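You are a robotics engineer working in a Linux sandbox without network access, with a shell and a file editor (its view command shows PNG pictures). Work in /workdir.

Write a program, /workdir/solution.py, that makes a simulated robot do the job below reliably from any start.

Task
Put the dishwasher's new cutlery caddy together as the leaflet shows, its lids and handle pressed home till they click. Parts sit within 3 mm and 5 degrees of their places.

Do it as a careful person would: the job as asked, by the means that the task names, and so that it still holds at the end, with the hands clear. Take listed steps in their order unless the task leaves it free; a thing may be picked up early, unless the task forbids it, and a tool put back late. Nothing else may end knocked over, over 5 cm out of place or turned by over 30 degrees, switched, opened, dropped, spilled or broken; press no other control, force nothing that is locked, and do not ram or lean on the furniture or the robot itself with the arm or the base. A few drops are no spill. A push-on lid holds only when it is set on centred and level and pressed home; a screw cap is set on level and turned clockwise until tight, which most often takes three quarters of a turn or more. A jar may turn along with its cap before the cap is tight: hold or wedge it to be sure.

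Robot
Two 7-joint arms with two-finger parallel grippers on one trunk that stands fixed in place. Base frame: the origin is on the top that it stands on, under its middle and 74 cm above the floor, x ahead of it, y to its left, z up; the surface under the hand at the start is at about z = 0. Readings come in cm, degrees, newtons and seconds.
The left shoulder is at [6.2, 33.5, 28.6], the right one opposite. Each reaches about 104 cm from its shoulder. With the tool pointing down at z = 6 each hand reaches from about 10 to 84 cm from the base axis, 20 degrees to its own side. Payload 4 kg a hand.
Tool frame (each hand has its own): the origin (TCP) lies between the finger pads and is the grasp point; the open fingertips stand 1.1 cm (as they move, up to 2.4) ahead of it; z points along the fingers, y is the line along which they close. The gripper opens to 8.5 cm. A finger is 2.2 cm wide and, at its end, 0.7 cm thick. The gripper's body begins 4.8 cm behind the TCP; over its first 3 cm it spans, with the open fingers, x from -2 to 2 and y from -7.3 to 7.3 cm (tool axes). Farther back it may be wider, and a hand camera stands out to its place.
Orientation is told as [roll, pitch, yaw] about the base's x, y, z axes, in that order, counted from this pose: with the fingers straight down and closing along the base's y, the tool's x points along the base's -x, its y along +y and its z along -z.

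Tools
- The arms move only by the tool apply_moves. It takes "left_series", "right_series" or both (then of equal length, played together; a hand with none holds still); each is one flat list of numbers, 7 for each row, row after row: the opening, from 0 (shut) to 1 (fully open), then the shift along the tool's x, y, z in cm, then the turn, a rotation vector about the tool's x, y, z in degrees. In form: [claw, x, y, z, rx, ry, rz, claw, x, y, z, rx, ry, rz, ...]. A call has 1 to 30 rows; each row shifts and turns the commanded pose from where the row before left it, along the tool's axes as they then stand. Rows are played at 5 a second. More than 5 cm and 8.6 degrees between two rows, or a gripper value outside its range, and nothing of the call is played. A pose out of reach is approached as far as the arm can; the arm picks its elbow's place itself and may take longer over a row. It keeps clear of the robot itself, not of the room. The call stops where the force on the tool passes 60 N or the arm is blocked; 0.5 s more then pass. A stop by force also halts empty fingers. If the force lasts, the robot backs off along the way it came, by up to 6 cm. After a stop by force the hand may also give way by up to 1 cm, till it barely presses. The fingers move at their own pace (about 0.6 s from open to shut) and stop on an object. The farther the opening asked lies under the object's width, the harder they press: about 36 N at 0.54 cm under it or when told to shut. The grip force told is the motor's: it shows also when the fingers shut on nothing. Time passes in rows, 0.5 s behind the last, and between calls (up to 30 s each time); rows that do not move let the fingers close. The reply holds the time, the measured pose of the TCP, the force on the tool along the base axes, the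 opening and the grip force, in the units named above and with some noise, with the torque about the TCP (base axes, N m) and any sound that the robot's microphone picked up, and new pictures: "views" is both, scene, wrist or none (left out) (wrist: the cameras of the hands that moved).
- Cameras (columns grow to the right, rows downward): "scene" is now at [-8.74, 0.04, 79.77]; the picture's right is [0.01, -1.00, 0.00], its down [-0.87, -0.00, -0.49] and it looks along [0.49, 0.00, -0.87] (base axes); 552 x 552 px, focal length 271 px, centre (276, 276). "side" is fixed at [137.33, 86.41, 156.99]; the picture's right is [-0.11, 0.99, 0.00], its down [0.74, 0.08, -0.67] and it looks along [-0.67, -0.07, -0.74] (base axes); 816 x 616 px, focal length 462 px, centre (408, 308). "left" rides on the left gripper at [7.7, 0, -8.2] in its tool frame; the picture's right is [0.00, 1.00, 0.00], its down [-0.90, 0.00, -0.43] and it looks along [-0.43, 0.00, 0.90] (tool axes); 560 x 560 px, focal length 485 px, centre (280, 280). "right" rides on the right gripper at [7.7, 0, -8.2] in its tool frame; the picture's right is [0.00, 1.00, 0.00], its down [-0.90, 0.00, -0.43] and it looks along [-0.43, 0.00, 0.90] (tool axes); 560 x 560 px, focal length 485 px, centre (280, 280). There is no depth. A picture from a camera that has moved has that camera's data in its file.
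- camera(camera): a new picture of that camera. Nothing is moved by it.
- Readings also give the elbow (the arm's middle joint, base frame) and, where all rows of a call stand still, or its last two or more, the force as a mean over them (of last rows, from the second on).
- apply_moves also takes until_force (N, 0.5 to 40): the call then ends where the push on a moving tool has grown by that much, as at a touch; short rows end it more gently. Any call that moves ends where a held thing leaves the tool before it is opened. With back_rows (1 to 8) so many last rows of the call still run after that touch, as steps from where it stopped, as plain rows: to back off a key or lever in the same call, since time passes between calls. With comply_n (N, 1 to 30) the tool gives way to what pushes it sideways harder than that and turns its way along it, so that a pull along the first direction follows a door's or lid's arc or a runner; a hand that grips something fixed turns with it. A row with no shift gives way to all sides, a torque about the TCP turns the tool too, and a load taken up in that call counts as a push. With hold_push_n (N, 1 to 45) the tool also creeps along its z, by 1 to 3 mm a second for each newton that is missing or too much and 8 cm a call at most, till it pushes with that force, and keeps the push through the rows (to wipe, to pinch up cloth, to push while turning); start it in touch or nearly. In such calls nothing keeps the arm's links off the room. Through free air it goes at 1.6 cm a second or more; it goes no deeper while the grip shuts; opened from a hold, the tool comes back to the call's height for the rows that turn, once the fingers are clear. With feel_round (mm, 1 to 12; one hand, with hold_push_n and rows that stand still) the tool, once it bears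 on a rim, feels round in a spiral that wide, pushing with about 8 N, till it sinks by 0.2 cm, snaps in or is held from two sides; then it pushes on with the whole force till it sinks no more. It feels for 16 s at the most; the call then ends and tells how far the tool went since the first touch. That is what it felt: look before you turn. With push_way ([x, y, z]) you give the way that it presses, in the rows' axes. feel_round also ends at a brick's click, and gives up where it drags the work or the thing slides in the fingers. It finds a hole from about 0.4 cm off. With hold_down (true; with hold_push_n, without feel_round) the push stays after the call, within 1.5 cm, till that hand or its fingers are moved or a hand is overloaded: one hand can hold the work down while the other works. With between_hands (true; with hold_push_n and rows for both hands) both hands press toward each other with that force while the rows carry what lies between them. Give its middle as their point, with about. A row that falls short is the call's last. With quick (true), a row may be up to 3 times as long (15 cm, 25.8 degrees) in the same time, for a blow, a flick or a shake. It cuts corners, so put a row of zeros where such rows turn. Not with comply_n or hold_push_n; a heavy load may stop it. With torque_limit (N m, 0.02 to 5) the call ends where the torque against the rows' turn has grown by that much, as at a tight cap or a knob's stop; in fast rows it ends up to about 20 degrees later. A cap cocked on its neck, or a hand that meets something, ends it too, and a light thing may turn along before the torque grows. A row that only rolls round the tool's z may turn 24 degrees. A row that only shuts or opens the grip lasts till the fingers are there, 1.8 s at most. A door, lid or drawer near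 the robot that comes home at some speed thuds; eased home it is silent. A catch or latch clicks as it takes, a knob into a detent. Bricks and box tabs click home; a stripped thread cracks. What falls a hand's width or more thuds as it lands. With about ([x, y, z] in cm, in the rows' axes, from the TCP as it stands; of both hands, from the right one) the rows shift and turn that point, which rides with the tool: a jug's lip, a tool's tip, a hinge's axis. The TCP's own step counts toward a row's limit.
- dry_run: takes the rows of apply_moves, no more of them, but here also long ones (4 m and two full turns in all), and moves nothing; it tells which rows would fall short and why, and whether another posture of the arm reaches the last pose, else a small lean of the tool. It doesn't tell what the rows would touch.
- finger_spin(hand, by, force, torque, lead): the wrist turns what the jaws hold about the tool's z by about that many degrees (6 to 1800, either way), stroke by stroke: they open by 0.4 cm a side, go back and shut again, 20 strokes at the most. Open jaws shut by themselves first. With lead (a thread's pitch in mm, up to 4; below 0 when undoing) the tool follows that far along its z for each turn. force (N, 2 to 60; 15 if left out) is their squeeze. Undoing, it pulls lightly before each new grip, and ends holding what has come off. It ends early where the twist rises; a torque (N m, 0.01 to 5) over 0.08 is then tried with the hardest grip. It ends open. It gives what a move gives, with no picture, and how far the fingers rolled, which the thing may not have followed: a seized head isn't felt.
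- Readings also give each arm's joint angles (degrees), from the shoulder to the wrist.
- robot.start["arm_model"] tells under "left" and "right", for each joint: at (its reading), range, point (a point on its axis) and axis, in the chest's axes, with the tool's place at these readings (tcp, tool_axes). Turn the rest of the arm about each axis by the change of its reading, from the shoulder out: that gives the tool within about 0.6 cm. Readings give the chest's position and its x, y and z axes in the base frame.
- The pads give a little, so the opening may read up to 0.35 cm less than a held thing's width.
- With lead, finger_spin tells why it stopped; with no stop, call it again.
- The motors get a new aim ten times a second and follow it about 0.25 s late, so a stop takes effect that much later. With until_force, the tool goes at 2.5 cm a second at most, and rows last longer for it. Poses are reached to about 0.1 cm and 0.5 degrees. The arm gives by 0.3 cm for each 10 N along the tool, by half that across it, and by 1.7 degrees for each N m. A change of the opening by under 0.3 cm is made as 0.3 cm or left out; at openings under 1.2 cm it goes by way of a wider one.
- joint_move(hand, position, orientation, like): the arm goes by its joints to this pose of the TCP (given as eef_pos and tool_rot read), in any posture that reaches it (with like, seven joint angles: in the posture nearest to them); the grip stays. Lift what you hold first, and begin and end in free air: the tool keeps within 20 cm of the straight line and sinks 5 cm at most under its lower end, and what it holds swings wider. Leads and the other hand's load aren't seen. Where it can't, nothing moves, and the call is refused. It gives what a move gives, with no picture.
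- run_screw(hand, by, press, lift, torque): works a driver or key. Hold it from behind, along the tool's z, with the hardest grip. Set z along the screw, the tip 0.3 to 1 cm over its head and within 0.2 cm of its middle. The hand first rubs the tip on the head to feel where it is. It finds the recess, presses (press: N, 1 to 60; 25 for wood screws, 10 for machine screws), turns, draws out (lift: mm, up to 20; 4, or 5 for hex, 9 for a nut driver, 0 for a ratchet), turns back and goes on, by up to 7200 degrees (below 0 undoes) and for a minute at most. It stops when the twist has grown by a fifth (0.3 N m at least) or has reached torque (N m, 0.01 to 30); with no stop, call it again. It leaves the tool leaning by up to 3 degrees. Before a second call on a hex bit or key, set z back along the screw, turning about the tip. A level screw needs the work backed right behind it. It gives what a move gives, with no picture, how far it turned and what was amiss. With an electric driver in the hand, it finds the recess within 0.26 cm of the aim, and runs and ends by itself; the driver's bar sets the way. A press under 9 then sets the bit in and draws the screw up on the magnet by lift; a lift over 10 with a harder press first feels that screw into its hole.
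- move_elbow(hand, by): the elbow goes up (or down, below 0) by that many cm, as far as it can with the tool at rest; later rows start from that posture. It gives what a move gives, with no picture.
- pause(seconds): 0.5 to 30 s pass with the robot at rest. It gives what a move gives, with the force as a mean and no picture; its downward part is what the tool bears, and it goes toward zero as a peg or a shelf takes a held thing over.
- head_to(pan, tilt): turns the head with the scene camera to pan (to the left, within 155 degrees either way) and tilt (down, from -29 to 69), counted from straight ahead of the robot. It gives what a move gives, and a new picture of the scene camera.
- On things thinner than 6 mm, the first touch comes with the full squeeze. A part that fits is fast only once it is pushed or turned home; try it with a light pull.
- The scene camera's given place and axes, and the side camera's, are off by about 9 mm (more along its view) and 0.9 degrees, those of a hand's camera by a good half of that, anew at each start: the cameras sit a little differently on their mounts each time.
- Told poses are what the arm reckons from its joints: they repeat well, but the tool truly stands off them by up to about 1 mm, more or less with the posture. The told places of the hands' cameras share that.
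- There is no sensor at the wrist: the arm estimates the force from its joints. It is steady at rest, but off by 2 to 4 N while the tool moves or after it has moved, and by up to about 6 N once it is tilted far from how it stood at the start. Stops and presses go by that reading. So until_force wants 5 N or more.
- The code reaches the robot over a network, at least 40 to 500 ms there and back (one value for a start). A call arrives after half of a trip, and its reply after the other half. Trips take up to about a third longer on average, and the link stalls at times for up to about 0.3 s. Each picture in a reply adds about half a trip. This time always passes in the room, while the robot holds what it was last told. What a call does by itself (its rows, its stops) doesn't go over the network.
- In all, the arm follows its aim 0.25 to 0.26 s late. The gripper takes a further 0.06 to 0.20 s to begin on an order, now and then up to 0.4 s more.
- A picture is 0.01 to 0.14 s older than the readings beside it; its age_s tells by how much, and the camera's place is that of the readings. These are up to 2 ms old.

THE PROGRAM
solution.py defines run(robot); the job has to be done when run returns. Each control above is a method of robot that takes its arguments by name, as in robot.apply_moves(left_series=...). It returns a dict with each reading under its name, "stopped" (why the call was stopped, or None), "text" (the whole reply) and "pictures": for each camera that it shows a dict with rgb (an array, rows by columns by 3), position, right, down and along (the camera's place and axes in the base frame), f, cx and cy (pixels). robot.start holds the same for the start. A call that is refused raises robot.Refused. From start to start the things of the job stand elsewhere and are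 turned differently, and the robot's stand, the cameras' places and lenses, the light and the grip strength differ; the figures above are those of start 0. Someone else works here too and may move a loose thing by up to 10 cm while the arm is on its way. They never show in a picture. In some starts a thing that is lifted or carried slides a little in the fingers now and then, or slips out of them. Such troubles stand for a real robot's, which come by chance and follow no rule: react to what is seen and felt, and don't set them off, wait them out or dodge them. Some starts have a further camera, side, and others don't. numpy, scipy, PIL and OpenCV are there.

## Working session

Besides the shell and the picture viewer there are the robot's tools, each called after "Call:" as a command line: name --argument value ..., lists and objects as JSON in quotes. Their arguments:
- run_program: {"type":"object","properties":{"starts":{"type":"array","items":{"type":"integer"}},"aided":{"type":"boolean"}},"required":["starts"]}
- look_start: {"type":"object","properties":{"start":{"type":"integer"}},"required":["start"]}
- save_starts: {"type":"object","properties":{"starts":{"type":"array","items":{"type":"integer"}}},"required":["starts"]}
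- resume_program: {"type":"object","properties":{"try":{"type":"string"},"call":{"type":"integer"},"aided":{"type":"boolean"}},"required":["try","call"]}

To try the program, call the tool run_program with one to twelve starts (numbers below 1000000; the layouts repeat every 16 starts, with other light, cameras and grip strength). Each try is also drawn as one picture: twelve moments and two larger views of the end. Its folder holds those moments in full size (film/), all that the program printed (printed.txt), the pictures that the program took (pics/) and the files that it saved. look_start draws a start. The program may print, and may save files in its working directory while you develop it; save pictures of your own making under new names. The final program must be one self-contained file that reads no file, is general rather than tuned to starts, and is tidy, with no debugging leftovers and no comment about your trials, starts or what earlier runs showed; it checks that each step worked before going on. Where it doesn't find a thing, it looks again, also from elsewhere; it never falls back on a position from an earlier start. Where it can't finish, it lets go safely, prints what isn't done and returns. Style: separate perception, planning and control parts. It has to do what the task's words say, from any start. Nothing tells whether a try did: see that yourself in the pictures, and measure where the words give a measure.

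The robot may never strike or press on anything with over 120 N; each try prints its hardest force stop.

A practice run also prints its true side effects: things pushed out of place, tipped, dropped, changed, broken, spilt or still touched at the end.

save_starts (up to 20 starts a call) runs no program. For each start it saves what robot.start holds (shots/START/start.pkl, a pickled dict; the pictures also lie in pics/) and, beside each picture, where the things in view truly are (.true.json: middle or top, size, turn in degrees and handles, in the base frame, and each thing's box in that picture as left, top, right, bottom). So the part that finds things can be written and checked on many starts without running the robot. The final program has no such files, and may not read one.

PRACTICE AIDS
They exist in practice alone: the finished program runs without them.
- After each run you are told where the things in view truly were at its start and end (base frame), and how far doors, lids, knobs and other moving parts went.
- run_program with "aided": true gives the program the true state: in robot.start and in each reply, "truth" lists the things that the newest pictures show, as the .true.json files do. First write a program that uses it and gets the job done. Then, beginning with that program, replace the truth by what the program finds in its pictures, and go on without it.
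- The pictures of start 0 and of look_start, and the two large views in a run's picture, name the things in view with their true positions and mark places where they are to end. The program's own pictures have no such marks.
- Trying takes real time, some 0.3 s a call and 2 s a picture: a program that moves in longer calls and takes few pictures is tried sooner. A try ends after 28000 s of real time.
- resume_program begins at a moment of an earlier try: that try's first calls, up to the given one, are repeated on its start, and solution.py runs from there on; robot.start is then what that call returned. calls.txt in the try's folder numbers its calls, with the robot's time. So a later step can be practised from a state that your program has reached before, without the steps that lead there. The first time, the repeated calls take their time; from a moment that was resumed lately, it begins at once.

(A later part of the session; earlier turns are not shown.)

```bash
cd /workdir; cat src/g_scout.py; cat src/b_models.py
```

```text
# ----------------------------------------------------------------------------------------------
# Control: looking round
# ----------------------------------------------------------------------------------------------

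@dataclass
class Look:
    """How a kind of part is looked for and looked at."""
    count: int          # how many there are
    support: float      # what a sighting needs to count
    points: int
    range_: float       # from how far it is measured
    turns: tuple = (0,)     # and with the hand turned by how much from the grasp


LOOKS = {BLUE_LID: Look(4, 0.85, 140, 23), ORANGE_LID: Look(2, 0.85, 140, 23), LONG_DIVIDER: Look(1, 0.80, 160, 33),
         CROSS_DIVIDER: Look(3, 0.76, 75, 26), HANDLE: Look(1, 0.76, 125, 33, (90, -90))}
SURVEY = ((31, 5), (29, 34), (33, -30), (31, -14), (40, -25), (20, 15), (20, -15), (40, 25), (28, -50), (28, 48))
DOUBT = 0.22        # by so much the support may fall short once a part is expected there
SURVEY_RANGE, CADDY_RANGE = 47, 31
SIDESTEPS = ((0, 4), (4, 0), (-1, -2.6), (-2.6, -1))     # of the camera, across its view, to tell depth
ROUGH_SHELL = replace(SHELL, spread=(1, 1, 1, 1, 1, 2))     # as seen by a camera that is not yet calibrated
ROUGH_RISES = np.arange(-1.5, 1.6, 0.5)


def shows_shell(sighting):
    return sighting.support > 0.7 and sighting.points > 150


class Scout:
    """Takes the hand cameras where they are needed and keeps the bench up to date."""

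    def __init__(self, arms):
        self.arms, self.bench = arms, arms.bench

    def hand_for(self, spot):
        """The nearer hand, unless that one holds something; the other makes room for it."""
        hand = self.arms.hands[0 if spot[1] > 0 else 1]
        hand = self.arms.other(hand) if hand.load else hand
        self.arms.use(hand)
        return hand

    def views(self, spots, wishes=(from_above(),), range_=SURVEY_RANGE):
        """Views of one spot after another, each with its spot and its hand."""
        for spot, wish in itertools.product(spots, wishes):
            try:
                hand = self.hand_for(spot)
                yield spot, hand, self.arms.view_of(hand, (*spot, 0), range_, wish)
            except Unreachable:
                continue

    # The caddy

    def find_shell(self, shape, rises=(0,)):
        last = [self.bench.shell.pose[:2, 3]] if self.bench.shell else []
        for spot, _, view in self.views([*last, *SURVEY]):
            for sighting in filter(shows_shell, search(shape, view, spot, 20, count=2, rises=rises)):
                return self.bench.note_shell(sighting.pose)
        raise Trouble("the shell was not found")

    def calibrate(self, hand):
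        """Learns how a hand's camera sits from five views of the shell, and makes the hands agree on its place."""
        side = np.sign(hand.shoulder[1])
        for _ in range(3):
            self.arms.use(hand)
            hand.correct(np.eye(4), np.zeros(3))
            views, poses = [], []
            for turn, lean in ((135, 25), (65, 5), (0, -10), (-65, 5), (-135, 25)):
                shell = self.bench.shell.pose
                view = self.arms.view_of(hand, shell[:3, 3], CADDY_RANGE, from_above(turn * side, lean))
                sighting = refine(ROUGH_SHELL, view, shell, rises=ROUGH_RISES, radius=3.5)
                if shows_shell(sighting):
                    views.append(view)
                    poses.append(sighting.pose)
            if len(views) >= 4:
                mount, shell, misfit = calibrate_camera(views, poses)
                if misfit < 1.2:
                    offset = (self.bench.shell.pose - shell)[:3, 3]
                    hand.correct(mount, offset * (hand is self.arms.hands[1] and np.linalg.norm(offset) < 0.5))
                    return self.bench.note_shell(shifted(shell, *hand.offset))
            self.find_shell(ROUGH_SHELL, ROUGH_RISES)
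        raise Trouble(f"the {hand.side} camera could not be calibrated")

    def caddy_shape(self):
        return replace(SHELL, screens=self.bench.covers())

    def view_caddy(self, hand):
        """Looks at the caddy from above and measures where it stands."""
        for turn in (None, 90, -90):
            self.arms.use(hand)
            view = self.arms.view_of(hand, self.bench.shell.pose[:3, 3], CADDY_RANGE, from_above(turn))
            sighting = refine(self.caddy_shape(), view, self.bench.shell.pose)
            if shows_shell(sighting):
                self.bench.note_shell(sighting.pose)
                return view
            self.find_shell(self.caddy_shape())
        raise Trouble("the caddy could not be measured")

    def seated(self, view, shape, seat):
        """Whether a view shows a part in its seat."""
        expected = self.bench.shell.pose @ seat
        covers = [box.moved(self.bench.shell.pose) for box in self.bench.covers()]
        sighting = fit_pose(OVER_CADDY.get(shape, shape), [view], expected, (0.15, 0.15, 0.1, 0.3, 0.3, 1), covers, 4)
        if shape in SLOTS and not unbroken_top(view, shape, sighting.pose, self.bench.shell.pose):
            return False
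        return sighting.support > (0.65 if shape in LIDS else 0.43) and distance(sighting.pose, expected) < 0.35

    # The loose parts

    def missing(self, shape):
        return LOOKS[shape].count - sum(part.shape is shape for part in self.bench.loose + self.bench.fitted)

    def confirm(self, part, first_eye):
        """Looks at an upright part from closer by and from another side, and tells whether it is really there."""
        look, hand = LOOKS[part.shape], self.hand_for(part.pose[:2, 3])
        view = self.arms.view_of(hand, part.pose[:3, 3], look.range_ + 5, from_across(part.pose, first_eye))
        sighting = refine(part.shape, view, part.pose, self.bench.boxes())
        return (sighting.support > look.support - DOUBT and sighting.points > look.points / 2
                and distance(sighting.pose, part.pose) < (1.5 if part.shape in LIDS else 0.6))

    def note_standing(self, shape, view, spot):
        """Notes the upright parts of one kind that a view shows and that are not yet known."""
        screens = [box.grown(0.5) for box in self.bench.boxes() + self.bench.shell.boxes()]
        for sighting in search(shape, view, spot, 22, screens, self.missing(shape) + 1):
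            part, look = Part(shape, sighting.pose), LOOKS[shape]
            likely = sighting.support > look.support - DOUBT / 2 and sighting.points >= look.points
            if likely and tilt(part.pose) < 20 and self.missing(shape) and self.bench.has_room(part):
                with contextlib.suppress(Unreachable):
                    if (shape in LIDS and sighting.support > look.support) or self.confirm(part, view.pose[:3, 3]):
                        self.bench.note(part)

    def survey(self):
        """Finds one kind of part after another, taking in further places for as long as any is missing."""
        for shape, views in zip(LOOKS, itertools.tee(self.views(SURVEY), len(LOOKS))):
            for spot, _, view in views:
                self.note_standing(shape, view, spot)
                if not self.missing(shape):
                    break

    def screens(self, hand, part):
        other = self.arms.other(hand)
        fingers = [box.grown(0.15).moved(other.pose) for box in hand_boxes(other.opening)]
        return [box.grown(0.1) for box in self.bench.boxes(without=part)] + fingers

    def sight(self, hand, view, range_, part, earlier=()):
        """Adds views from close beside a first one. Returns what they show of a part in any pose, and the views."""
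        start, views, screens = hand.aim, [view], self.screens(hand, part)
        for shift in SIDESTEPS:
            poses = self.arms.way(hand, shifted(start, *view.pose[:3, :2] @ shift))
            if poses:
                views.append(hand.move(poses, look=True))
        if len(views) < 4:
            raise Unreachable(f"the {hand.side} hand has no room to look round")
        points = self.bench.unexplained(surface_points(views, range_), screens)
        sighting = locate(part.shape, [*views, *earlier], tinted(part.shape, view, points), part.pose, screens)
        if sighting:
            self.bench.clutter = points[~inside_any(Part(part.shape, sighting.pose).boxes(), points, 1.0)]
        return sighting, views

    def study(self, hand, part, other_eye, earlier=()):
        """Measures a part in any pose, from its broad side and not from where another eye is. Returns the views."""
        range_, eyes = LOOKS[part.shape].range_ + 4, [other_eye]
        for _ in range(2):
            wish = facing(part, self.screens(hand, part), self.bench.behind(), eyes)
            view = self.arms.view_of(hand, part.face()[:3, 3], range_, wish)
            sighting, views = self.sight(hand, view, range_, part, earlier)
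            if sighting:
                part.pose = sighting.pose
                return views
            eyes.append(view.pose[:3, 3])
        raise Astray(part, "is not where it seemed to be")

    def hunt(self, lost):
        """Finds a part that has fallen or been moved: from several sides round where it last was, then everywhere."""
        shape, round_about = lost.shape, (from_above(), from_above(90, -5), from_above(-90, -5), from_above(0, -5))
        known = len(self.bench.loose)
        for spot, hand, view in itertools.chain(self.views([lost.pose[:2, 3]], round_about), self.views(SURVEY)):
            self.note_standing(shape, view, spot)
            if len(self.bench.loose) > known:
                return self.bench.loose[-1]
            with contextlib.suppress(Astray, Unreachable):
                sighting, views = self.sight(hand, view, SURVEY_RANGE, lost)
                if sighting:
                    part = Part(shape, sighting.pose, upright=False)
                    self.study(hand, part, view.pose[:3, 3], views[:2])
                    if self.bench.has_room(part):
                        self.bench.note(part)
                        return part
        raise Trouble(f"the {shape.name} was not found")


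# ----------------------------------------------------------------------------------------------
# The parts and the hand
# ----------------------------------------------------------------------------------------------

UP = np.array([0.0, 0.0, 1.0])
LATTICE_PITCH = (1.14, 1.28)


class Outline:
    """Points on a part's edges.

    Each row holds a point, its edge's direction, the way into the face that it borders and that face's normal.
    Then come, for an edge that counts only as silhouette, the normal of the face beyond it and, for the edge of a
    hole, the hole's axis.
    """

    def __init__(self, rows=np.zeros((0, 18))):
        self.rows = rows

    def skyline(self):
        """The same edges of a top face, each counting only where the wall under it is turned away."""
        point, direction, inward, normal, _, axis = np.hsplit(self.rows, 6)
        return Outline(np.hstack([point, direction, inward, normal, -inward, axis]))

    def through(self, thickness):
        """The edges, as seen from any side, of a plate that has this outline on its top."""
        point, direction, inward, normal, _, axis = np.hsplit(self.rows, 6)
        plate = Outline(np.vstack([self.rows, np.hstack([point, direction, -normal, -inward, normal, axis])]))
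        plate.add(plate, frame((0, 0, -thickness)) @ np.diag([1, 1, -1, 1]))
        return plate

    def squeezed(self, share):
        """The same edges on a part that a grip has squeezed along its x."""
        return Outline(self.rows * np.r_[share, np.ones(17)])

    def edge(self, start, end, inward, normal=UP, beyond=(0, 0, 0), spacing=0.4, hole=False):
        start, end = np.array(start, float), np.array(end, float)
        length = np.linalg.norm(end - start)
        count = max(1, round(length / spacing))
        points = start + np.outer((np.arange(count) + 0.5) / count, end - start)
        rest = np.concatenate([(end - start) / length, inward, normal, beyond, hole * UP])
        self.rows = np.vstack([self.rows, np.hstack([points, np.tile(rest, (count, 1))])])

    def rectangle(self, xs, ys, z, spacing=0.4, hole=False):
        """Adds the border of a level face, or of a hole in one."""
        for end, way in ((0, 1), (1, -1)):
            way = -way if hole else way
            self.edge((xs[end], ys[0], z), (xs[end], ys[1], z), (way, 0, 0), spacing=spacing, hole=hole)
            self.edge((xs[0], ys[end], z), (xs[1], ys[end], z), (0, way, 0), spacing=spacing, hole=hole)

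    def add(self, other, pose):
        turned = (other.rows.reshape(-1, 6, 3) @ pose[:3, :3].T).reshape(-1, 18)
        turned[:, :3] += pose[:3, 3]
        self.rows = np.vstack([self.rows, turned])

    def lattice(self, xs, ys):
        """Adds the holes of a divider's panel that lies level."""
        spans = []
        for (low, high), pitch in zip((xs, ys), LATTICE_PITCH):
            starts = np.linspace(low + 0.5, high - 0.2, round((high - low - 0.7) / pitch) + 1)
            spans.append(zip(starts[:-1], starts[1:] - 0.3))
        for hole in itertools.product(*spans):
            self.rectangle(*hole, 0, spacing=0.7, hole=True)

    def silhouette(self, box, along, rounding=0.0, spacing=0.5):
        """Adds those edges of a box, which may be rounded, that run along one of its axes."""
        first, second, length = np.eye(3)[[(along + 1) % 3, (along + 2) % 3, along]]
        corners = []
        for quarter, signs in enumerate(((1, 1), (-1, 1), (-1, -1), (1, -1))):
            middle = box.pose[:3, 3] + (signs[0] * first + signs[1] * second) * (box.half - rounding)
            for angle in np.radians(90 * quarter + np.linspace(0, 90, 4 if rounding else 1)):
                corners.append(middle + rounding * (np.cos(angle) * first + np.sin(angle) * second))
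        sides = np.roll(corners, -1, 0) - corners
        sides /= np.linalg.norm(sides, axis=1, keepdims=True)
        normals = np.cross(sides, length)
        reach = length * (box.half - rounding)
        for i, corner in enumerate(corners):
            self.edge(corner - reach, corner + reach, sides[i], normals[i], normals[i - 1], spacing)
            self.edge(corner - reach, corner + reach, -sides[i - 1], normals[i - 1], normals[i], spacing)


@dataclass(eq=False)
class Shape:
    """A kind of part. Its frame lies in the middle of its top face, with z up."""
    name: str
    colour: tuple               # weights of red, green and blue that make it stand out; none if any contrast counts
    outline: Outline
    solids: list                # boxes that it fills
    height: float               # of its top face over its foot
    spread: tuple               # how far it may stand from a rough upright pose, along and about its axes
    screens: list = field(default_factory=list)     # boxes that hide its own edges

    @property
    def length(self):
        return 2 * float(np.linalg.norm(self.outline.rows[:, :2], axis=1).max())

    @property
    def heading_step(self):
        return min(4.0, 45.0 / self.length)


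BOARD_TOP = 0.8
SHELL_HEIGHT = 9.5
DIVIDER_HEIGHT = 9.1
DIVIDER_HALF = 0.2
CELL_PITCH = 5.9
SLOT_HALF = 0.25
LID_HALF = (2.85, 2.9)
LID_DEPTH = 0.8
TAB = Box.spanning((-1.55, 1.55), (-0.25, 0.25), (0, 1.5))
HANDLE_HEIGHT = 10.2


def shell_shape():
    outline = Outline()
    outline.rectangle((-5.6, 5.6), (-11.6, 11.6), 0, hole=True)
    for s in (1, -1):
        outline.edge((5.9 * s, -11.9, 0), (5.9 * s, 11.9, 0), (-s, 0, 0))
        outline.edge((-1.12, 13.35 * s, 0), (1.12, 13.35 * s, 0), (0, -s, 0), spacing=0.25)
        outline.rectangle((-0.92, 0.92), sorted((12.1 * s, 13.12 * s)), 0, spacing=0.3, hole=True)
        for t in (1, -1):
            outline.edge((1.2 * t, 11.9 * s, 0), (5.9 * t, 11.9 * s, 0), (0, -s, 0))
            outline.edge((1.12 * t, 12.0 * s, 0), (1.12 * t, 13.35 * s, 0), (-t, 0, 0), spacing=0.25)
    solids = [Box.spanning((-5.9, 5.9), (-11.9, 11.9), (-SHELL_HEIGHT, 0)),
              Box.spanning((-1.12, 1.12), (-13.35, 13.35), (-3, 0))]
    return Shape("shell", (0, 0, 1), outline, solids, SHELL_HEIGHT, (1, 1, 0.08, 0.1, 0.1, 2))


def divider_shape(name, half_length, slots):
    """A plate that runs along x, with slots in its top edge at the given places."""
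    outline = Outline()
    ends = [-half_length] + [s + d for s in slots for d in (-SLOT_HALF, SLOT_HALF)] + [half_length]
    for xs in zip(ends[::2], ends[1::2]):
        for s in (1, -1):
            outline.edge((xs[0], DIVIDER_HALF * s, 0), (xs[1], DIVIDER_HALF * s, 0), (0, -s, 0), spacing=0.3)
        for x, s in zip(xs, (1, -1)):
            outline.edge((x, -0.1, 0), (x, 0.1, 0), (s, 0, 0), spacing=0.05)
    plate = Box.spanning((-half_length, half_length), (-DIVIDER_HALF, DIVIDER_HALF), (-DIVIDER_HEIGHT, 0))
    outline.silhouette(plate, along=2)
    return Shape(name, (0, 0, 1), outline, [plate], DIVIDER_HEIGHT, (1, 1, 0.03, 2, 0.2, 3))


def lid_shape(name, colour, holes, pitch, width):
    """A square grid with a tab on top that runs along x."""
    outline = Outline()
    outline.rectangle((-LID_HALF[0], LID_HALF[0]), (-LID_HALF[1], LID_HALF[1]), 0, spacing=0.2)
    for i, j in itertools.product(np.arange(holes) - (holes - 1) / 2, repeat=2):
        xs, ys = (k * p + np.array([-w, w]) / 2 for k, p, w in zip((i, j), pitch, width))
        outline.rectangle(xs, ys, 0, hole=True)
    plate = Box.spanning((-LID_HALF[0], LID_HALF[0]), (-LID_HALF[1], LID_HALF[1]), (-LID_DEPTH, 0))
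    return Shape(name, colour, outline, [plate, TAB], LID_DEPTH, (1, 1, 1, 6, 6, 5), [TAB.grown(0.05)])


def handle_shape():
    """A bar that runs along x, with a leg at each end."""
    outline = Outline()
    bar = Box.spanning((-13.05, 13.05), (-0.8, 0.8), (-1.2, 0))
    legs = [Box.spanning((12.25 * s, 12.95 * s), (-0.75, 0.75), (-HANDLE_HEIGHT, -1.2)) for s in (1, -1)]
    outline.silhouette(bar, along=0, rounding=0.3, spacing=0.4)
    outline.silhouette(bar, along=1, rounding=0.3, spacing=0.1)
    for leg in legs:
        outline.silhouette(leg, along=2, spacing=0.8)
    return Shape("handle", (-1.2, 0, 0.5), outline, [bar] + legs, HANDLE_HEIGHT, (1, 1, 0.03, 2, 0.2, 3),
                 [bar.grown(-0.12)])


SHELL = shell_shape()
LONG_DIVIDER = divider_shape("long divider", 11.5, (-CELL_PITCH, 0, CELL_PITCH))
CROSS_DIVIDER = divider_shape("cross divider", 5.5, ())
BLUE_LID = lid_shape("blue lid", (-0.6, 0, 1), 3, (1.635, 1.67), (1.365, 1.40))
ORANGE_LID = lid_shape("orange lid", (1, 0, 0), 7, (0.705, 0.72), (0.41, 0.43))
HANDLE = handle_shape()
LIDS = (BLUE_LID, ORANGE_LID)

SHELL_WALLS = [Box.spanning(np.multiply(xs, s), np.multiply(ys, s), (low, 0)) for s in (1, -1) for xs, ys, low in (
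    ((5.6, 5.9), (-11.9, 11.9), -SHELL_HEIGHT), ((-5.9, 5.9), (11.6, 11.9), -SHELL_HEIGHT),
    ((-1.12, 1.12), (11.9, 13.35), -3))]

SHELL_FLOOR = Box.spanning((-5.9, 5.9), (-11.9, 11.9), (-SHELL_HEIGHT, 0.3 - SHELL_HEIGHT))

# Where a divider's slots are, and whether they open to the top (1) or to the bottom (-1).
SLOTS = {LONG_DIVIDER: ((-CELL_PITCH, 0, CELL_PITCH), 1), CROSS_DIVIDER: ((0,), -1)}

# Against the pale caddy a lid is told by its hue and by the edges that no wall adjoins.
OVER_CADDY = {lid: replace(lid, colour=hue, outline=lid.outline.skyline())
              for lid, hue in zip(LIDS, ((-1, 0, 1), (1, 0, -1)))}

# The clips on the board in which a part stands at first, in that part's frame.
CLIPS = {shape: [Box.spanning((x * s - half, x * s + half), (-wide, wide), (-shape.height, 2.2 - shape.height))
                 for s in (1, -1)]
         for shape, x, half, wide in ((LONG_DIVIDER, 8.8, 0.7, 0.6), (CROSS_DIVIDER, 3.35, 0.7, 0.6),
                                      (HANDLE, 12.6, 0.9, 1.3))}


@dataclass
class Fallen:
    """How a part looks when it may lie any way round."""
    model: Shape        # its silhouette with all holes, and its solids in detail
    pattern: Shape      # its broad side alone
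    sides: list         # the poses in the part's frame at which such a side may be what is seen
    pitch: tuple        # of its holes: by so much a fit may be off
    tints: tuple = ((-1, 0, 1.7), (1.35, -1, 0))    # weights of red, green and blue with sums above zero on it


def fallen_divider(shape):
    slots, slotted_side = SLOTS[shape]
    half, rise = shape.solids[0].half[::2]
    side = Outline()
    side.rectangle((-half, half), (-rise, rise), 0)
    ends = [-half] + [slot + d for slot in slots for d in (-SLOT_HALF, SLOT_HALF)] + [half]
    panels = [((-half, half), sorted((0, -slotted_side * rise)))]
    panels += [(xs, sorted((0, slotted_side * rise))) for xs in zip(ends[::2], ends[1::2])]
    for panel in panels:
        side.lattice(*panel)
    for x, inward in zip(ends[1:-1], itertools.cycle((-1, 1))):
        side.edge((x, 0, 0), (x, slotted_side * rise, 0), (inward, 0, 0), hole=True)
    face, whole = frame((0, -DIVIDER_HALF, -rise), (90, 0, 0)), Outline()
    whole.add(side.through(2 * DIVIDER_HALF), face)
    solids = [Box.spanning(*panel, (-2 * DIVIDER_HALF, 0)).moved(face) for panel in panels]
    return Fallen(replace(shape, colour=(), outline=whole, solids=solids), replace(shape, colour=(), outline=side),
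                  [face, face @ frame(turn=(0, 0, 180))], LATTICE_PITCH)


def fallen_lid(shape, pitch, tint, plate=0.25):
    skirt = [Box.spanning(np.multiply(xs, s), np.multiply(ys, s), (-LID_DEPTH, -plate - 0.05))
             for s in (1, -1) for xs, ys in (((2.4, 2.65), (-2.7, 2.7)), ((-2.65, 2.65), (2.45, 2.7)))]
    grid = Box.spanning((-LID_HALF[0], LID_HALF[0]), (-LID_HALF[1], LID_HALF[1]), (-plate, 0))
    pattern = replace(shape, colour=())
    model = replace(pattern, outline=shape.outline.through(plate), solids=[grid, TAB, *skirt],
                    screens=shape.screens + skirt)
    top, underside = frame(), frame((0, 0, -0.4), (180, 0, 0))
    sides = [side @ frame(turn=(0, 0, turn)) for turn in (0, 90) for side in (top, underside)]
    return Fallen(model, pattern, sides, (pitch, pitch), (tint,))


FALLEN = {LONG_DIVIDER: fallen_divider(LONG_DIVIDER), CROSS_DIVIDER: fallen_divider(CROSS_DIVIDER),
          BLUE_LID: fallen_lid(BLUE_LID, 1.65, (-1.15, 0, 1)), ORANGE_LID: fallen_lid(ORANGE_LID, 0.71, (1, 0, -2)),
          HANDLE: Fallen(replace(HANDLE, colour=()), HANDLE, [frame((0, 0, -3), (90, 0, 0))], (1.5, 0.5))}

FINGER_REACH = 2.4
PAD_GIVE = 0.12
CAMERA_IN_TOOL = frame((7.7, 0, -8.2), (0, -25.5, 0)) @ frame(turn=(0, 0, 90))


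def finger_reach(opening):
    """How far the fingertips stand ahead of the tool's origin."""
    return FINGER_REACH - 1.3 * (opening / 8.5) ** 2


def finger_boxes(opening):
    """The fingers and their links, in the tool's frame."""
    tip = finger_reach(opening)
    inner = opening / 2
    knuckle = 6.4 + 0.9 * min(1.0, opening / 5)
    boxes = []
    for s in (1, -1):
        boxes.append(Box.spanning((-1.1, 1.1), (inner * s, (inner + 0.75) * s), (tip - 0.7, tip)))
        boxes.append(Box.spanning((-1.1, 1.1), (inner * s, (inner + 1.4) * s), (tip - 4.2, tip - 0.7)))
        for share, (near, far) in zip((0.25, 0.55, 0.85, 1), ((4.2, 5.4), (5.4, 6.6), (6.6, 7.8), (7.8, 11))):
            outer = inner + 2.2 + share * (knuckle - inner - 2.2)
            boxes.append(Box.spanning((-2, 2), (inner * (1 - share) * s, outer * s), (tip - far, tip - near)))
    return boxes


def hand_boxes(opening):
    """All of the hand with its camera and wrist, in the tool's frame."""
    return finger_boxes(opening) + [
        Box.spanning((-3.8, 3.8), (-3.8, 3.8), (-24, -8.6)),
        Box.spanning((3.8, 10.2), (-1.4, 1.4), (-12.5, -8.0)),
        Box.spanning((3.8, 8.2), (-4.6, 4.6), (-17.5, -13.8))]
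```

```bash
cd /workdir; cat src/c_perception.py
```

```text
# ----------------------------------------------------------------------------------------------
# Perception: measuring in pictures
# ----------------------------------------------------------------------------------------------

class View:
    """A picture, where it was taken from and the boxes known to stand in the way."""

    def __init__(self, picture, mount=np.eye(4), screens=()):
        self.rgb = picture["rgb"].astype(np.float32)
        self.focal = float(picture["f"])
        self.centre = np.array([picture["cx"], picture["cy"]], float) - 0.5
        self.told = frame(picture["position"])
        axes = np.column_stack([picture["right"], picture["down"], picture["along"]])
        self.told[:3, :3] = Rotation.from_matrix(axes).as_matrix()
        self.pose = self.told @ mount
        self.screens = list(screens)
        self._channels = {}

    def channel(self, colour):
        """The picture with its colours weighted so or, without weights, with all three of them."""
        if colour not in self._channels:
            self._channels[colour] = self.rgb @ np.array(colour, np.float32) if colour else 20 * np.log(self.rgb + 25)
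        return self._channels[colour]

    def pixels(self, points, pose=None):
        seen = place(inverse(self.pose if pose is None else pose), points)
        return self.centre + self.focal * seen[..., :2] / np.maximum(seen[..., 2:], 0.1)

    def on_plane(self, pixels, height):
        """Where the rays through these pixels meet a level plane."""
        flat = (np.asarray(pixels, float) - self.centre) / self.focal
        rays = np.concatenate([flat, np.ones_like(flat[..., :1])], -1) @ self.pose[:3, :3].T
        return self.pose[:3, 3] + rays * (height - self.pose[2, 3]) / np.minimum(rays[..., 2:], -0.05)

    def shows(self, points, screens=(), border=3):
        """Whether each point is in the picture and not hidden."""
        pixels = self.pixels(points)
        shown = ((pixels > border) & (pixels < np.array(self.rgb.shape[1::-1]) - 1 - border)).all(-1)
        for box in [*self.screens, *screens]:
            shown &= ~box.hides(self.pose[:3, 3], points)
        return shown

    def sample(self, image, pixels):
        pixels = pixels.astype(np.float32)
        return cv2.remap(image, pixels[..., 0], pixels[..., 1], cv2.INTER_LINEAR, borderMode=cv2.BORDER_REPLICATE)


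@dataclass
class Sighting:
    """A fitted pose, the share of the visible outline that lies on edges, and how much was visible."""
    pose: np.ndarray
    support: float
    points: int


def support_of(sighting):
    return sighting.support


def visible_outline(view, shape, pose, screens):
    """The outline points that a view shows: in the part's frame, as pixels, and their inward normals."""
    rows = shape.outline.rows
    to_eye = place(inverse(pose), view.pose[:3, 3]) - rows[:, :3]
    to_eye /= np.linalg.norm(to_eye, axis=1, keepdims=True)
    facing, beyond, into_hole = (rows[:, 9:].reshape(-1, 3, 3) * to_eye[:, None]).sum(2).T
    rows = rows[(facing > 0) & (beyond <= 0) & (np.abs(into_hole) >= 0.45 * np.linalg.norm(rows[:, 15:], axis=1))]
    rows = rows[view.shows(place(pose, rows[:, :3]), [*screens, *(box.moved(pose) for box in shape.screens)])]
    pixels, ahead, inside = (view.pixels(place(pose, rows[:, :3] + step))
                             for step in (0, 0.01 * rows[:, 3:6], 0.01 * rows[:, 6:9]))
    normals = (ahead - pixels) @ [[0, 1], [-1, 0]]
    normals /= np.linalg.norm(normals, axis=1, keepdims=True) + 1e-12
    normals *= np.sign(((inside - pixels) * normals).sum(1, keepdims=True))
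    return rows[:, :3], pixels, normals


def find_edges(view, colour, pixels, normals, reach):
    """The offset along each normal to the best edge within reach at which a colour rises, and how clear it is."""
    if not len(pixels):
        return np.zeros(0), np.zeros(0)
    step, pad = 0.25, 10
    offsets = np.arange(-round(reach / step) - pad, round(reach / step) + pad + 1) * step
    line = pixels[:, None] + offsets[None, :, None] * normals[:, None]
    along = (normals @ [[0, 1], [-1, 0]])[:, None]
    profile = np.mean([view.sample(view.channel(colour), line + k * along) for k in (-1.5, -0.5, 0.5, 1.5)], 0)
    slope = ndimage.gaussian_filter1d(profile, 0.7 / step, axis=1, order=1) / step
    if not colour:
        slope = 2 * np.linalg.norm(slope, axis=2)
    before, middle, after = (slope[:, pad + k:slope.shape[1] - pad + k] for k in (-1, 0, 1))
    offsets = offsets[pad:-pad]
    merit = np.where((middle >= before) & (middle > after), middle, 0) * np.exp(-(offsets / reach) ** 2)
    best = np.arange(len(pixels)), merit.argmax(1)
    bend = np.minimum(before[best] - 2 * middle[best] + after[best], -1e-6)
    offset = offsets[best[1]] + step * np.clip((before[best] - after[best]) / (2 * bend), -1, 1)
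    strength = np.where(merit[best] > 0, middle[best], 0)
    return offset, strength ** 2 / (strength ** 2 + 3.0 ** 2)


def fit_pose(shape, views, guess, spread, screens=(), reach=6.0, start=None):
    """Fits a part's outline to the edges in some views.

    spread tells how far the pose may lie from the guess, along and about the part's own axes.
    """
    spread = np.append(spread, 0.3)
    state = np.zeros(7)     # shift, turn, and the pixels by which the part's colour bleeds outward
    if start is not None:
        state[:6] = np.concatenate([place(inverse(guess), start[:3, 3]), turn_between(guess, start)])
    nudges = np.diag([1e-3] * 3 + [1e-2] * 3 + [1e-2])

    def pose_of(values):
        return guess @ frame(values[:3], values[3:6])

    def matches(radius):
        found = []
        for view in views:
            points, pixels, normals = visible_outline(view, shape, pose_of(state), screens)
            offset, clarity = find_edges(view, shape.colour, pixels, normals, radius)
            found.append((view, points, pixels + offset[:, None] * normals, normals, clarity))
        return found

    def misses(values, found):
        pose = pose_of(values)
        return np.concatenate([((view.pixels(place(pose, points)) - edges) * normals).sum(1) - values[6]
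                               for view, points, edges, normals, _ in found])

    for radius in np.geomspace(reach, 1.75, max(2, round(2.2 * np.log2(reach)))):
        found = matches(radius)
        clarity = np.concatenate([match[4] for match in found])
        scale = max(0.45, radius / 4)
        for _ in range(4):
            miss = misses(state, found)
            slopes = np.column_stack([(misses(state + n, found) - miss) / n.sum() for n in nudges])
            weight = clarity / (1 + (miss / scale) ** 2) / (2.0 * scale) ** 2
            state -= np.linalg.solve(slopes.T @ (weight[:, None] * slopes) + np.diag(spread ** -2.0),
                                     slopes.T @ (weight * miss) + state / spread ** 2)
    found = matches(2.5)
    agree = np.concatenate([match[4] for match in found]) * np.exp(-(misses(state, found) / 1.2) ** 2)
    return Sighting(pose_of(state), float(agree.sum() / max(len(agree), 12)), len(agree))


def fit_nearby(shape, view, guess, spread, screens, step=0.2):
    """The best of the fits that start at a guess and a short step to each side of it."""
    starts = [shifted(guess, x, y) for x, y in itertools.product((0, step, -step), repeat=2)]
    fits = [fit_pose(shape, [view], start, spread, screens, reach=4) for start in starts]
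    return max(fits, key=lambda fit: fit.support - 0.2 * distance(fit.pose, guess))


def doubled(directions):
    """Directions in a plane with their angles doubled, so that opposite ones become the same."""
    first, second = np.moveaxis(directions, -1, 0)
    return np.stack([first ** 2 - second ** 2, 2 * first * second], -1)


def edge_directions(image, faint=6.0):
    """An image's slopes along its rows and columns, all about equally long unless faint; doubled if it has colours."""
    slope = np.stack([ndimage.gaussian_filter(image, 0.8, order=order, axes=(0, 1)) for order in ((1, 0), (0, 1))], -1)
    if image.ndim == 3:
        slope, faint = doubled(slope).sum(2), faint / 2
    return slope / (np.linalg.norm(slope, axis=-1, keepdims=True) + faint)


def match_edges(slope, spots, normals, size):
    """How well edges through these cells, counted from a centre, fit the slopes around every centre."""
    stencil = np.zeros((2 * size + 1, 2 * size + 1, 2), np.float32)
    np.add.at(stencil, tuple(np.round(spots).astype(int).T + size), normals / len(spots))
    return cv2.matchTemplate(slope, stencil, cv2.TM_CCORR)


def scan_plane(view, shape, plane, radius, headings, cell=0.12, count=1, screens=()):
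    """The likeliest poses of a part whose top face lies in a plane, around its origin, with their scores."""
    rows = shape.outline.rows
    rows = rows[(rows[:, 11] > 0.01) & (rows[:, 14] <= 0.01) & (rows[:, 2] > -0.5)]
    inward = rows[:, 6:8] / np.linalg.norm(rows[:, 6:8], axis=1, keepdims=True)
    size = int(np.linalg.norm(rows[:, :2], axis=1).max() / cell) + 2
    ticks = np.arange(-int(radius / cell) - size, int(radius / cell) + size + 1) * cell
    grid = np.stack([*np.meshgrid(ticks, ticks, indexing="ij"), np.zeros((len(ticks),) * 2)], -1)
    blur = max(0.3, 0.4 * cell * view.focal / distance(view.pose, plane))
    flat = view.sample(cv2.GaussianBlur(view.channel(shape.colour), (0, 0), blur), view.pixels(place(plane, grid)))
    slope = edge_directions(flat)
    shown = view.shows(place(plane, grid[::3, ::3]), screens, border=1)
    slope *= shown.repeat(3, 0).repeat(3, 1)[:len(ticks), :len(ticks), None]
    best = np.full((len(ticks) - 2 * size,) * 2, -1.0)
    turned = np.zeros_like(best)
    for angle in headings:
        turn = frame(turn=(0, 0, angle))[:2, :2]
        normals = inward @ turn.T if shape.colour else doubled(inward @ turn.T)
        score = match_edges(slope, rows[:, :2] @ turn.T / cell, normals, size)
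        turned[score > best] = angle
        best = np.maximum(best, score)
    peaks = np.argwhere(best == ndimage.maximum_filter(best, int(4.0 / cell)))
    peaks = sorted(map(tuple, peaks), key=lambda peak: -best[peak])[:count]
    return [(best[i, j], plane @ frame(grid[i + size, j + size], (0, 0, turned[i, j]))) for i, j in peaks]


def tab_share(view, shape, pose):
    """How well the lid's colour fills the place where its tab should hide the holes."""
    tab = [(x, y, 1.45) for x in np.linspace(-1.35, 1.35, 28) for y in (-0.1, 0.1)]
    return np.percentile(view.sample(view.channel(shape.colour), view.pixels(place(pose, [tab]))), 15)


def refine(shape, view, rough, screens=(), rises=(0,), radius=1.2):
    """The best fit among starts at several heights, and for a lid at several tilts, around a rough pose."""
    tips = [(0, 0, 0)]
    if shape in LIDS:
        rises = (-0.8, 0, 0.8)
        tips += [(11 * np.cos(angle), 11 * np.sin(angle), 0) for angle in np.arange(8) * np.pi / 4]
    starts = []
    for rise, tip in itertools.product(rises, tips):
        plane = level(rough) @ frame(turn=tip)
        plane[:3, 3] = view.on_plane(view.pixels(rough[:3, 3]), rough[2, 3] + rise)
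        starts += scan_plane(view, shape, plane, radius, np.arange(-3, 4) * shape.heading_step / 2, screens=screens)
    starts.sort(key=lambda start: -start[0])
    reach = 8 if shape is HANDLE else 3.5
    fits = [fit_pose(shape, [view], pose, shape.spread, screens, reach) for _, pose in starts[:3]]
    best = max(fits, key=support_of)
    if shape in LIDS:
        other = fit_pose(shape, [view], best.pose @ frame(turn=(0, 0, 90)), shape.spread, screens, reach)
        best = max(best, other, key=lambda fit: tab_share(view, shape, fit.pose))
    if shape is HANDLE:
        hops = [best.pose @ frame((along, 0, 0)) for along in np.arange(-6, 7) * 0.7]
        best = max((fit_pose(shape, [view], pose, shape.spread, screens, reach) for pose in hops), key=support_of)
    return best


def search(shape, view, middle, radius, screens=(), count=1, rises=(0,)):
    """The upright parts of one kind that a view shows around a place, best first."""
    plane = frame((*middle[:2], BOARD_TOP + shape.height))
    headings = np.arange(-90, 0 if shape in LIDS else 90, shape.heading_step)
    cell = 0.12 if shape in LIDS else 0.2
    found = [refine(shape, view, pose, screens, rises)
             for score, pose in scan_plane(view, shape, plane, radius, headings, cell, count, screens) if score > 0.12]
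    return sorted(found, key=support_of, reverse=True)


def texture(view):
    """A picture's fine detail, at about the same strength everywhere."""
    light = np.log(view.rgb + 12)
    detail = cv2.GaussianBlur(light, (0, 0), 0.8) - cv2.GaussianBlur(light, (0, 0), 3)
    return detail / (np.sqrt(cv2.GaussianBlur((detail ** 2).sum(-1), (0, 0), 2.5))[..., None] + 0.03)


def surface_points(views, range_):
    """Points on what the first view shows, from the depths at which views from close beside it agree with it."""
    first, textures = views[0], [texture(view) for view in views]
    lens = np.array([[first.focal, 0, first.centre[0]], [0, first.focal, first.centre[1]], [0, 0, 1]])
    nearness = np.arange(0.75 / range_, 1.8 / range_, 0.15 / first.focal)
    costs = []
    for near in nearness:
        differences = []
        for view, detail in zip(views[1:], textures[1:]):
            step = inverse(view.pose) @ first.pose
            warp = lens @ (step[:3, :3] + np.outer(step[:3, 3], (0, 0, near))) @ np.linalg.inv(lens)
            moved = cv2.warpPerspective(detail, warp, detail.shape[1::-1],
                                        flags=cv2.INTER_LINEAR | cv2.WARP_INVERSE_MAP)
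            differences.append(np.minimum(cv2.transform(cv2.absdiff(moved, textures[0]), np.ones((1, 3))), 1))
        costs.append(cv2.GaussianBlur(np.mean(differences, 0), (0, 0), 2)[::3, ::3].copy())
    costs = np.array(costs)
    best = costs.argmin(0).clip(1, len(costs) - 2)
    before, least, after = (np.take_along_axis(costs, best[None] + k, 0)[0] for k in (-1, 0, 1))
    between_steps = np.clip((before - after) / np.maximum(2 * (before + after - 2 * least), 1e-6), -1, 1)
    depth = 1 / np.interp(best + between_steps, np.arange(len(costs)), nearness)
    rival = np.where(np.abs(np.arange(len(costs))[:, None, None] - best) > 4, costs, np.inf).min(0)
    rows, columns = 3 * np.indices(best.shape)
    rays = np.stack([columns, rows, np.ones_like(rows)], -1) @ np.linalg.inv(lens).T
    return place(first.pose, (rays * depth[..., None])[least < 0.8 * rival])


def inside_any(boxes, points, margin):
    return np.any([box.grown(margin).contains(points) for box in boxes], axis=0)


def main_axes(points):
    """The frame in the middle of some points whose x runs along them and whose z stands out of them."""
    axes = np.linalg.eigh(np.cov(points.T))[1]
    return from_axes(axes[:, 1], axes[:, 0], points.mean(0))


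def clusters(points, half, count):
    """The frames of the boxes of this size that hold the most points and have the fewest just outside."""
    for _ in range(count):
        found = []
        for seed in points[::max(1, len(points) // 60)]:
            held = np.linalg.norm(points - seed, axis=1) < 1.2 + 1.5 * half[2]
            for share in (0.3, 0.6, 1, 1):
                if held.sum() < 20:
                    break
                pose = main_axes(points[held])
                held = Box(pose, np.maximum(share * half, half[2])).contains(points)
            else:
                around = Box(pose, half + (0, 1, 0.8)).contains(points)
                found.append((2 * held.sum() - around.sum(), pose, around))
        if not found:
            return
        _, pose, around = max(found, key=lambda entry: entry[0])
        yield pose, place(inverse(pose), points[around])
        points = points[~around]


def leaning_sheet(points, ys, height=27.0):
    """The slab under the leaflet's face if some points show it: a broad plane that leans away from the robot."""
    for plane, own in clusters(points, np.array([25, 25, 0.3]), 1):
        normal = plane[:3, 2] * np.sign(plane[2, 2])
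        if len(own) > 600 and own[:, 1].std() > 3 and normal[0] < -0.75 and normal[2] > 0.4:
            face = from_axes(unit(np.cross(normal, UP)), normal, plane[:3, 3])
            up_the_face = (np.array([0, height]) - face[2, 3]) / face[2, 0]
            return Box.spanning(up_the_face, ys - face[1, 3], (-20, 0)).moved(face)
    return None


def tinted(shape, view, points):
    """Those points that have about a part's colour."""
    tint = cv2.GaussianBlur(np.min([view.channel(weights) for weights in FALLEN[shape].tints], 0), (0, 0), 1)
    return points[ndimage.map_coordinates(tint, view.pixels(points).T[::-1], order=1, mode="nearest") > 0]


def plate_poses(shape, view, points, screens):
    """Rough poses of a divider or lid, from flat patches among some points and the pattern of its holes."""
    look, eye = FALLEN[shape], view.pose[:3, 3]
    half = look.pattern.length / 2
    headings = np.arange(0, 90 if shape in LIDS else 180, 0.75 * look.pattern.heading_step)
    scans = []
    for plane, _ in clusters(points, np.array([half, half, 0.25]), 6):
        facing = plane[:3, 2] @ unit(eye - plane[:3, 3])
        if abs(facing) > 0.3:
            plane = plane @ frame(turn=(180 * (facing < 0), 0, 0))
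            scans += scan_plane(view, look.pattern, plane, 0.7 * half + 1, headings, 0.12, 2, screens)
    return [pose @ inverse(side) for _, pose in sorted(scans, key=lambda scan: -scan[0])[:3] for side in look.sides]


def handle_poses(points):
    """Rough poses of the handle, from long thin clusters among some points and the points that its legs would hold."""
    bar = HANDLE.solids[0]
    for line, own in clusters(points, np.array([1.4 * bar.half[0], 0.9, 0.9]), 4):
        first, last = np.percentile(own[:, 0], (1, 99))
        if last - first > 0.6 * bar.half[0]:
            middles = first + bar.half[0], last - bar.half[0]
            alongs = np.arange(min(middles) - 1, max(middles) + 1, 0.3)
            for roll in range(0, 360, 15):
                poses = [line @ frame((along, 0, 0), (roll, 0, 0)) @ inverse(bar.pose) for along in alongs]
                yield max(poses, key=lambda pose: inside_any(HANDLE.solids, place(inverse(pose), points), 0.4).sum())


def locate(shape, views, points, guess, screens):
    """A part in any pose, from some views and from points that no known thing accounts for; None if it isn't there."""
    look, reach = FALLEN[shape], 10 if shape is HANDLE else 4

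    def score(fit):
        """How many of the points a pose holds, less those that it narrowly misses."""
        held, near = (inside_any(look.model.solids, place(inverse(fit.pose), points), gap).sum() for gap in (0.3, 1.2))
        return replace(fit, points=max(0, 2 * held - near))

    def fits(some, starts):
        found = [score(fit_pose(look.model, some, start, (1, 1, 1, 8, 8, 8), screens, reach)) for start in starts]
        return sorted(found, key=lambda fit: -fit.support * (fit.points + 30))

    rough = handle_poses(points) if shape is HANDLE else plate_poses(shape, views[0], points, screens)
    best = fits(views, [fit.pose for fit in fits(views[::2], [guess, *rough])[:4]])[0]
    hops = [look.sides[0][:3, :2] @ np.multiply(hop, look.pitch) for hop in itertools.product((0, 1, -1), repeat=2)]
    best = fits(views, [best.pose @ frame(hop) for hop in hops])[0]
    return replace(best, pose=turned_like(best.pose, guess)) if best.support > 0.5 and best.points > 50 else None


def unbroken_top(view, shape, pose, shell):
    """Whether a divider's top edge shows as a line that is all along about as bright as the shell's rim."""
    rim = [(x, y, 0) for x in (-5.75, 5.75) for y in np.linspace(-11, 11, 30)]
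    top = [(x * shape.length, 0, 0) for x in np.linspace(-0.46, 0.46, 60)]
    rim, top = view.sample(view.channel((1, 1, 1)), view.pixels([place(shell, rim), place(pose, top)]))
    return np.percentile(top, 20) > 0.75 * np.median(rim)


def held_lid(shape, view, expected, closing, opening):
    """A lid in fingers that close along its x (0) or y (1). It may have slid down, along them or round."""
    pinched, free = np.eye(3)[[closing, 1 - closing]]
    model, spread = OVER_CADDY[shape], (0.08, 0.03, 0.15, 0.3, 1, 0.3)
    if closing == 0:
        spread = (0.03, 0.01, 0.15, 1, 0.3, 2)
        model = replace(model, outline=model.outline.squeezed(opening / (2 * TAB.half[0] + PAD_GIVE)))

    def best(alongs, tips):
        starts = [shifted(expected, z=-slide) @ frame(along * free, tip * pinched)
                  for slide, along, tip in itertools.product(np.arange(-0.2, 1.3, 0.2), alongs, tips)]
        fits = [fit_pose(model, [view], pose, spread, reach=5) for pose in starts]
        return max(fits, key=lambda fit: fit.support - 0.05 * distance(fit.pose, expected))
    sighting = best([0], [0])
    return sighting if sighting.support > 0.6 else best(np.arange(-3, 4) * 0.25, np.arange(-2, 3) * 6)


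def calibrate_camera(views, shell_poses):
    """How a hand camera sits on its mount, and the shell's pose, from the shell as seen from several sides."""
    corners = np.array([(x, y, 0) for x in (-5.9, 5.9) for y in (-11.9, 0, 11.9)])
    seen = [view.pixels(place(pose, corners)) for view, pose in zip(views, shell_poses)]
    guess = level(shell_poses[0])
    spread = np.array([0.4] * 3 + [0.5] * 3 + [3, 3, 3, 0.05, 0.05, 3] + [0.03] * 3 * len(views))

    def misses(values):
        mount, shell = frame(values[:3], values[3:6]), guess @ frame(values[6:9], values[9:12])
        errors = [view.pixels(place(shell, corners), shifted(view.told, *sag) @ mount) - pixels
                  for view, pixels, sag in zip(views, seen, values[12:].reshape(-1, 3))]
        return np.concatenate([np.ravel(errors) / 0.15, values / spread])

    result = least_squares(misses, np.zeros(len(spread)), x_scale=spread)
    values = result.x
    misfit = float(np.sqrt(np.mean(result.fun ** 2)))
    return frame(values[:3], values[3:6]), level(guess @ frame(values[6:9], values[9:12])), misfit
```

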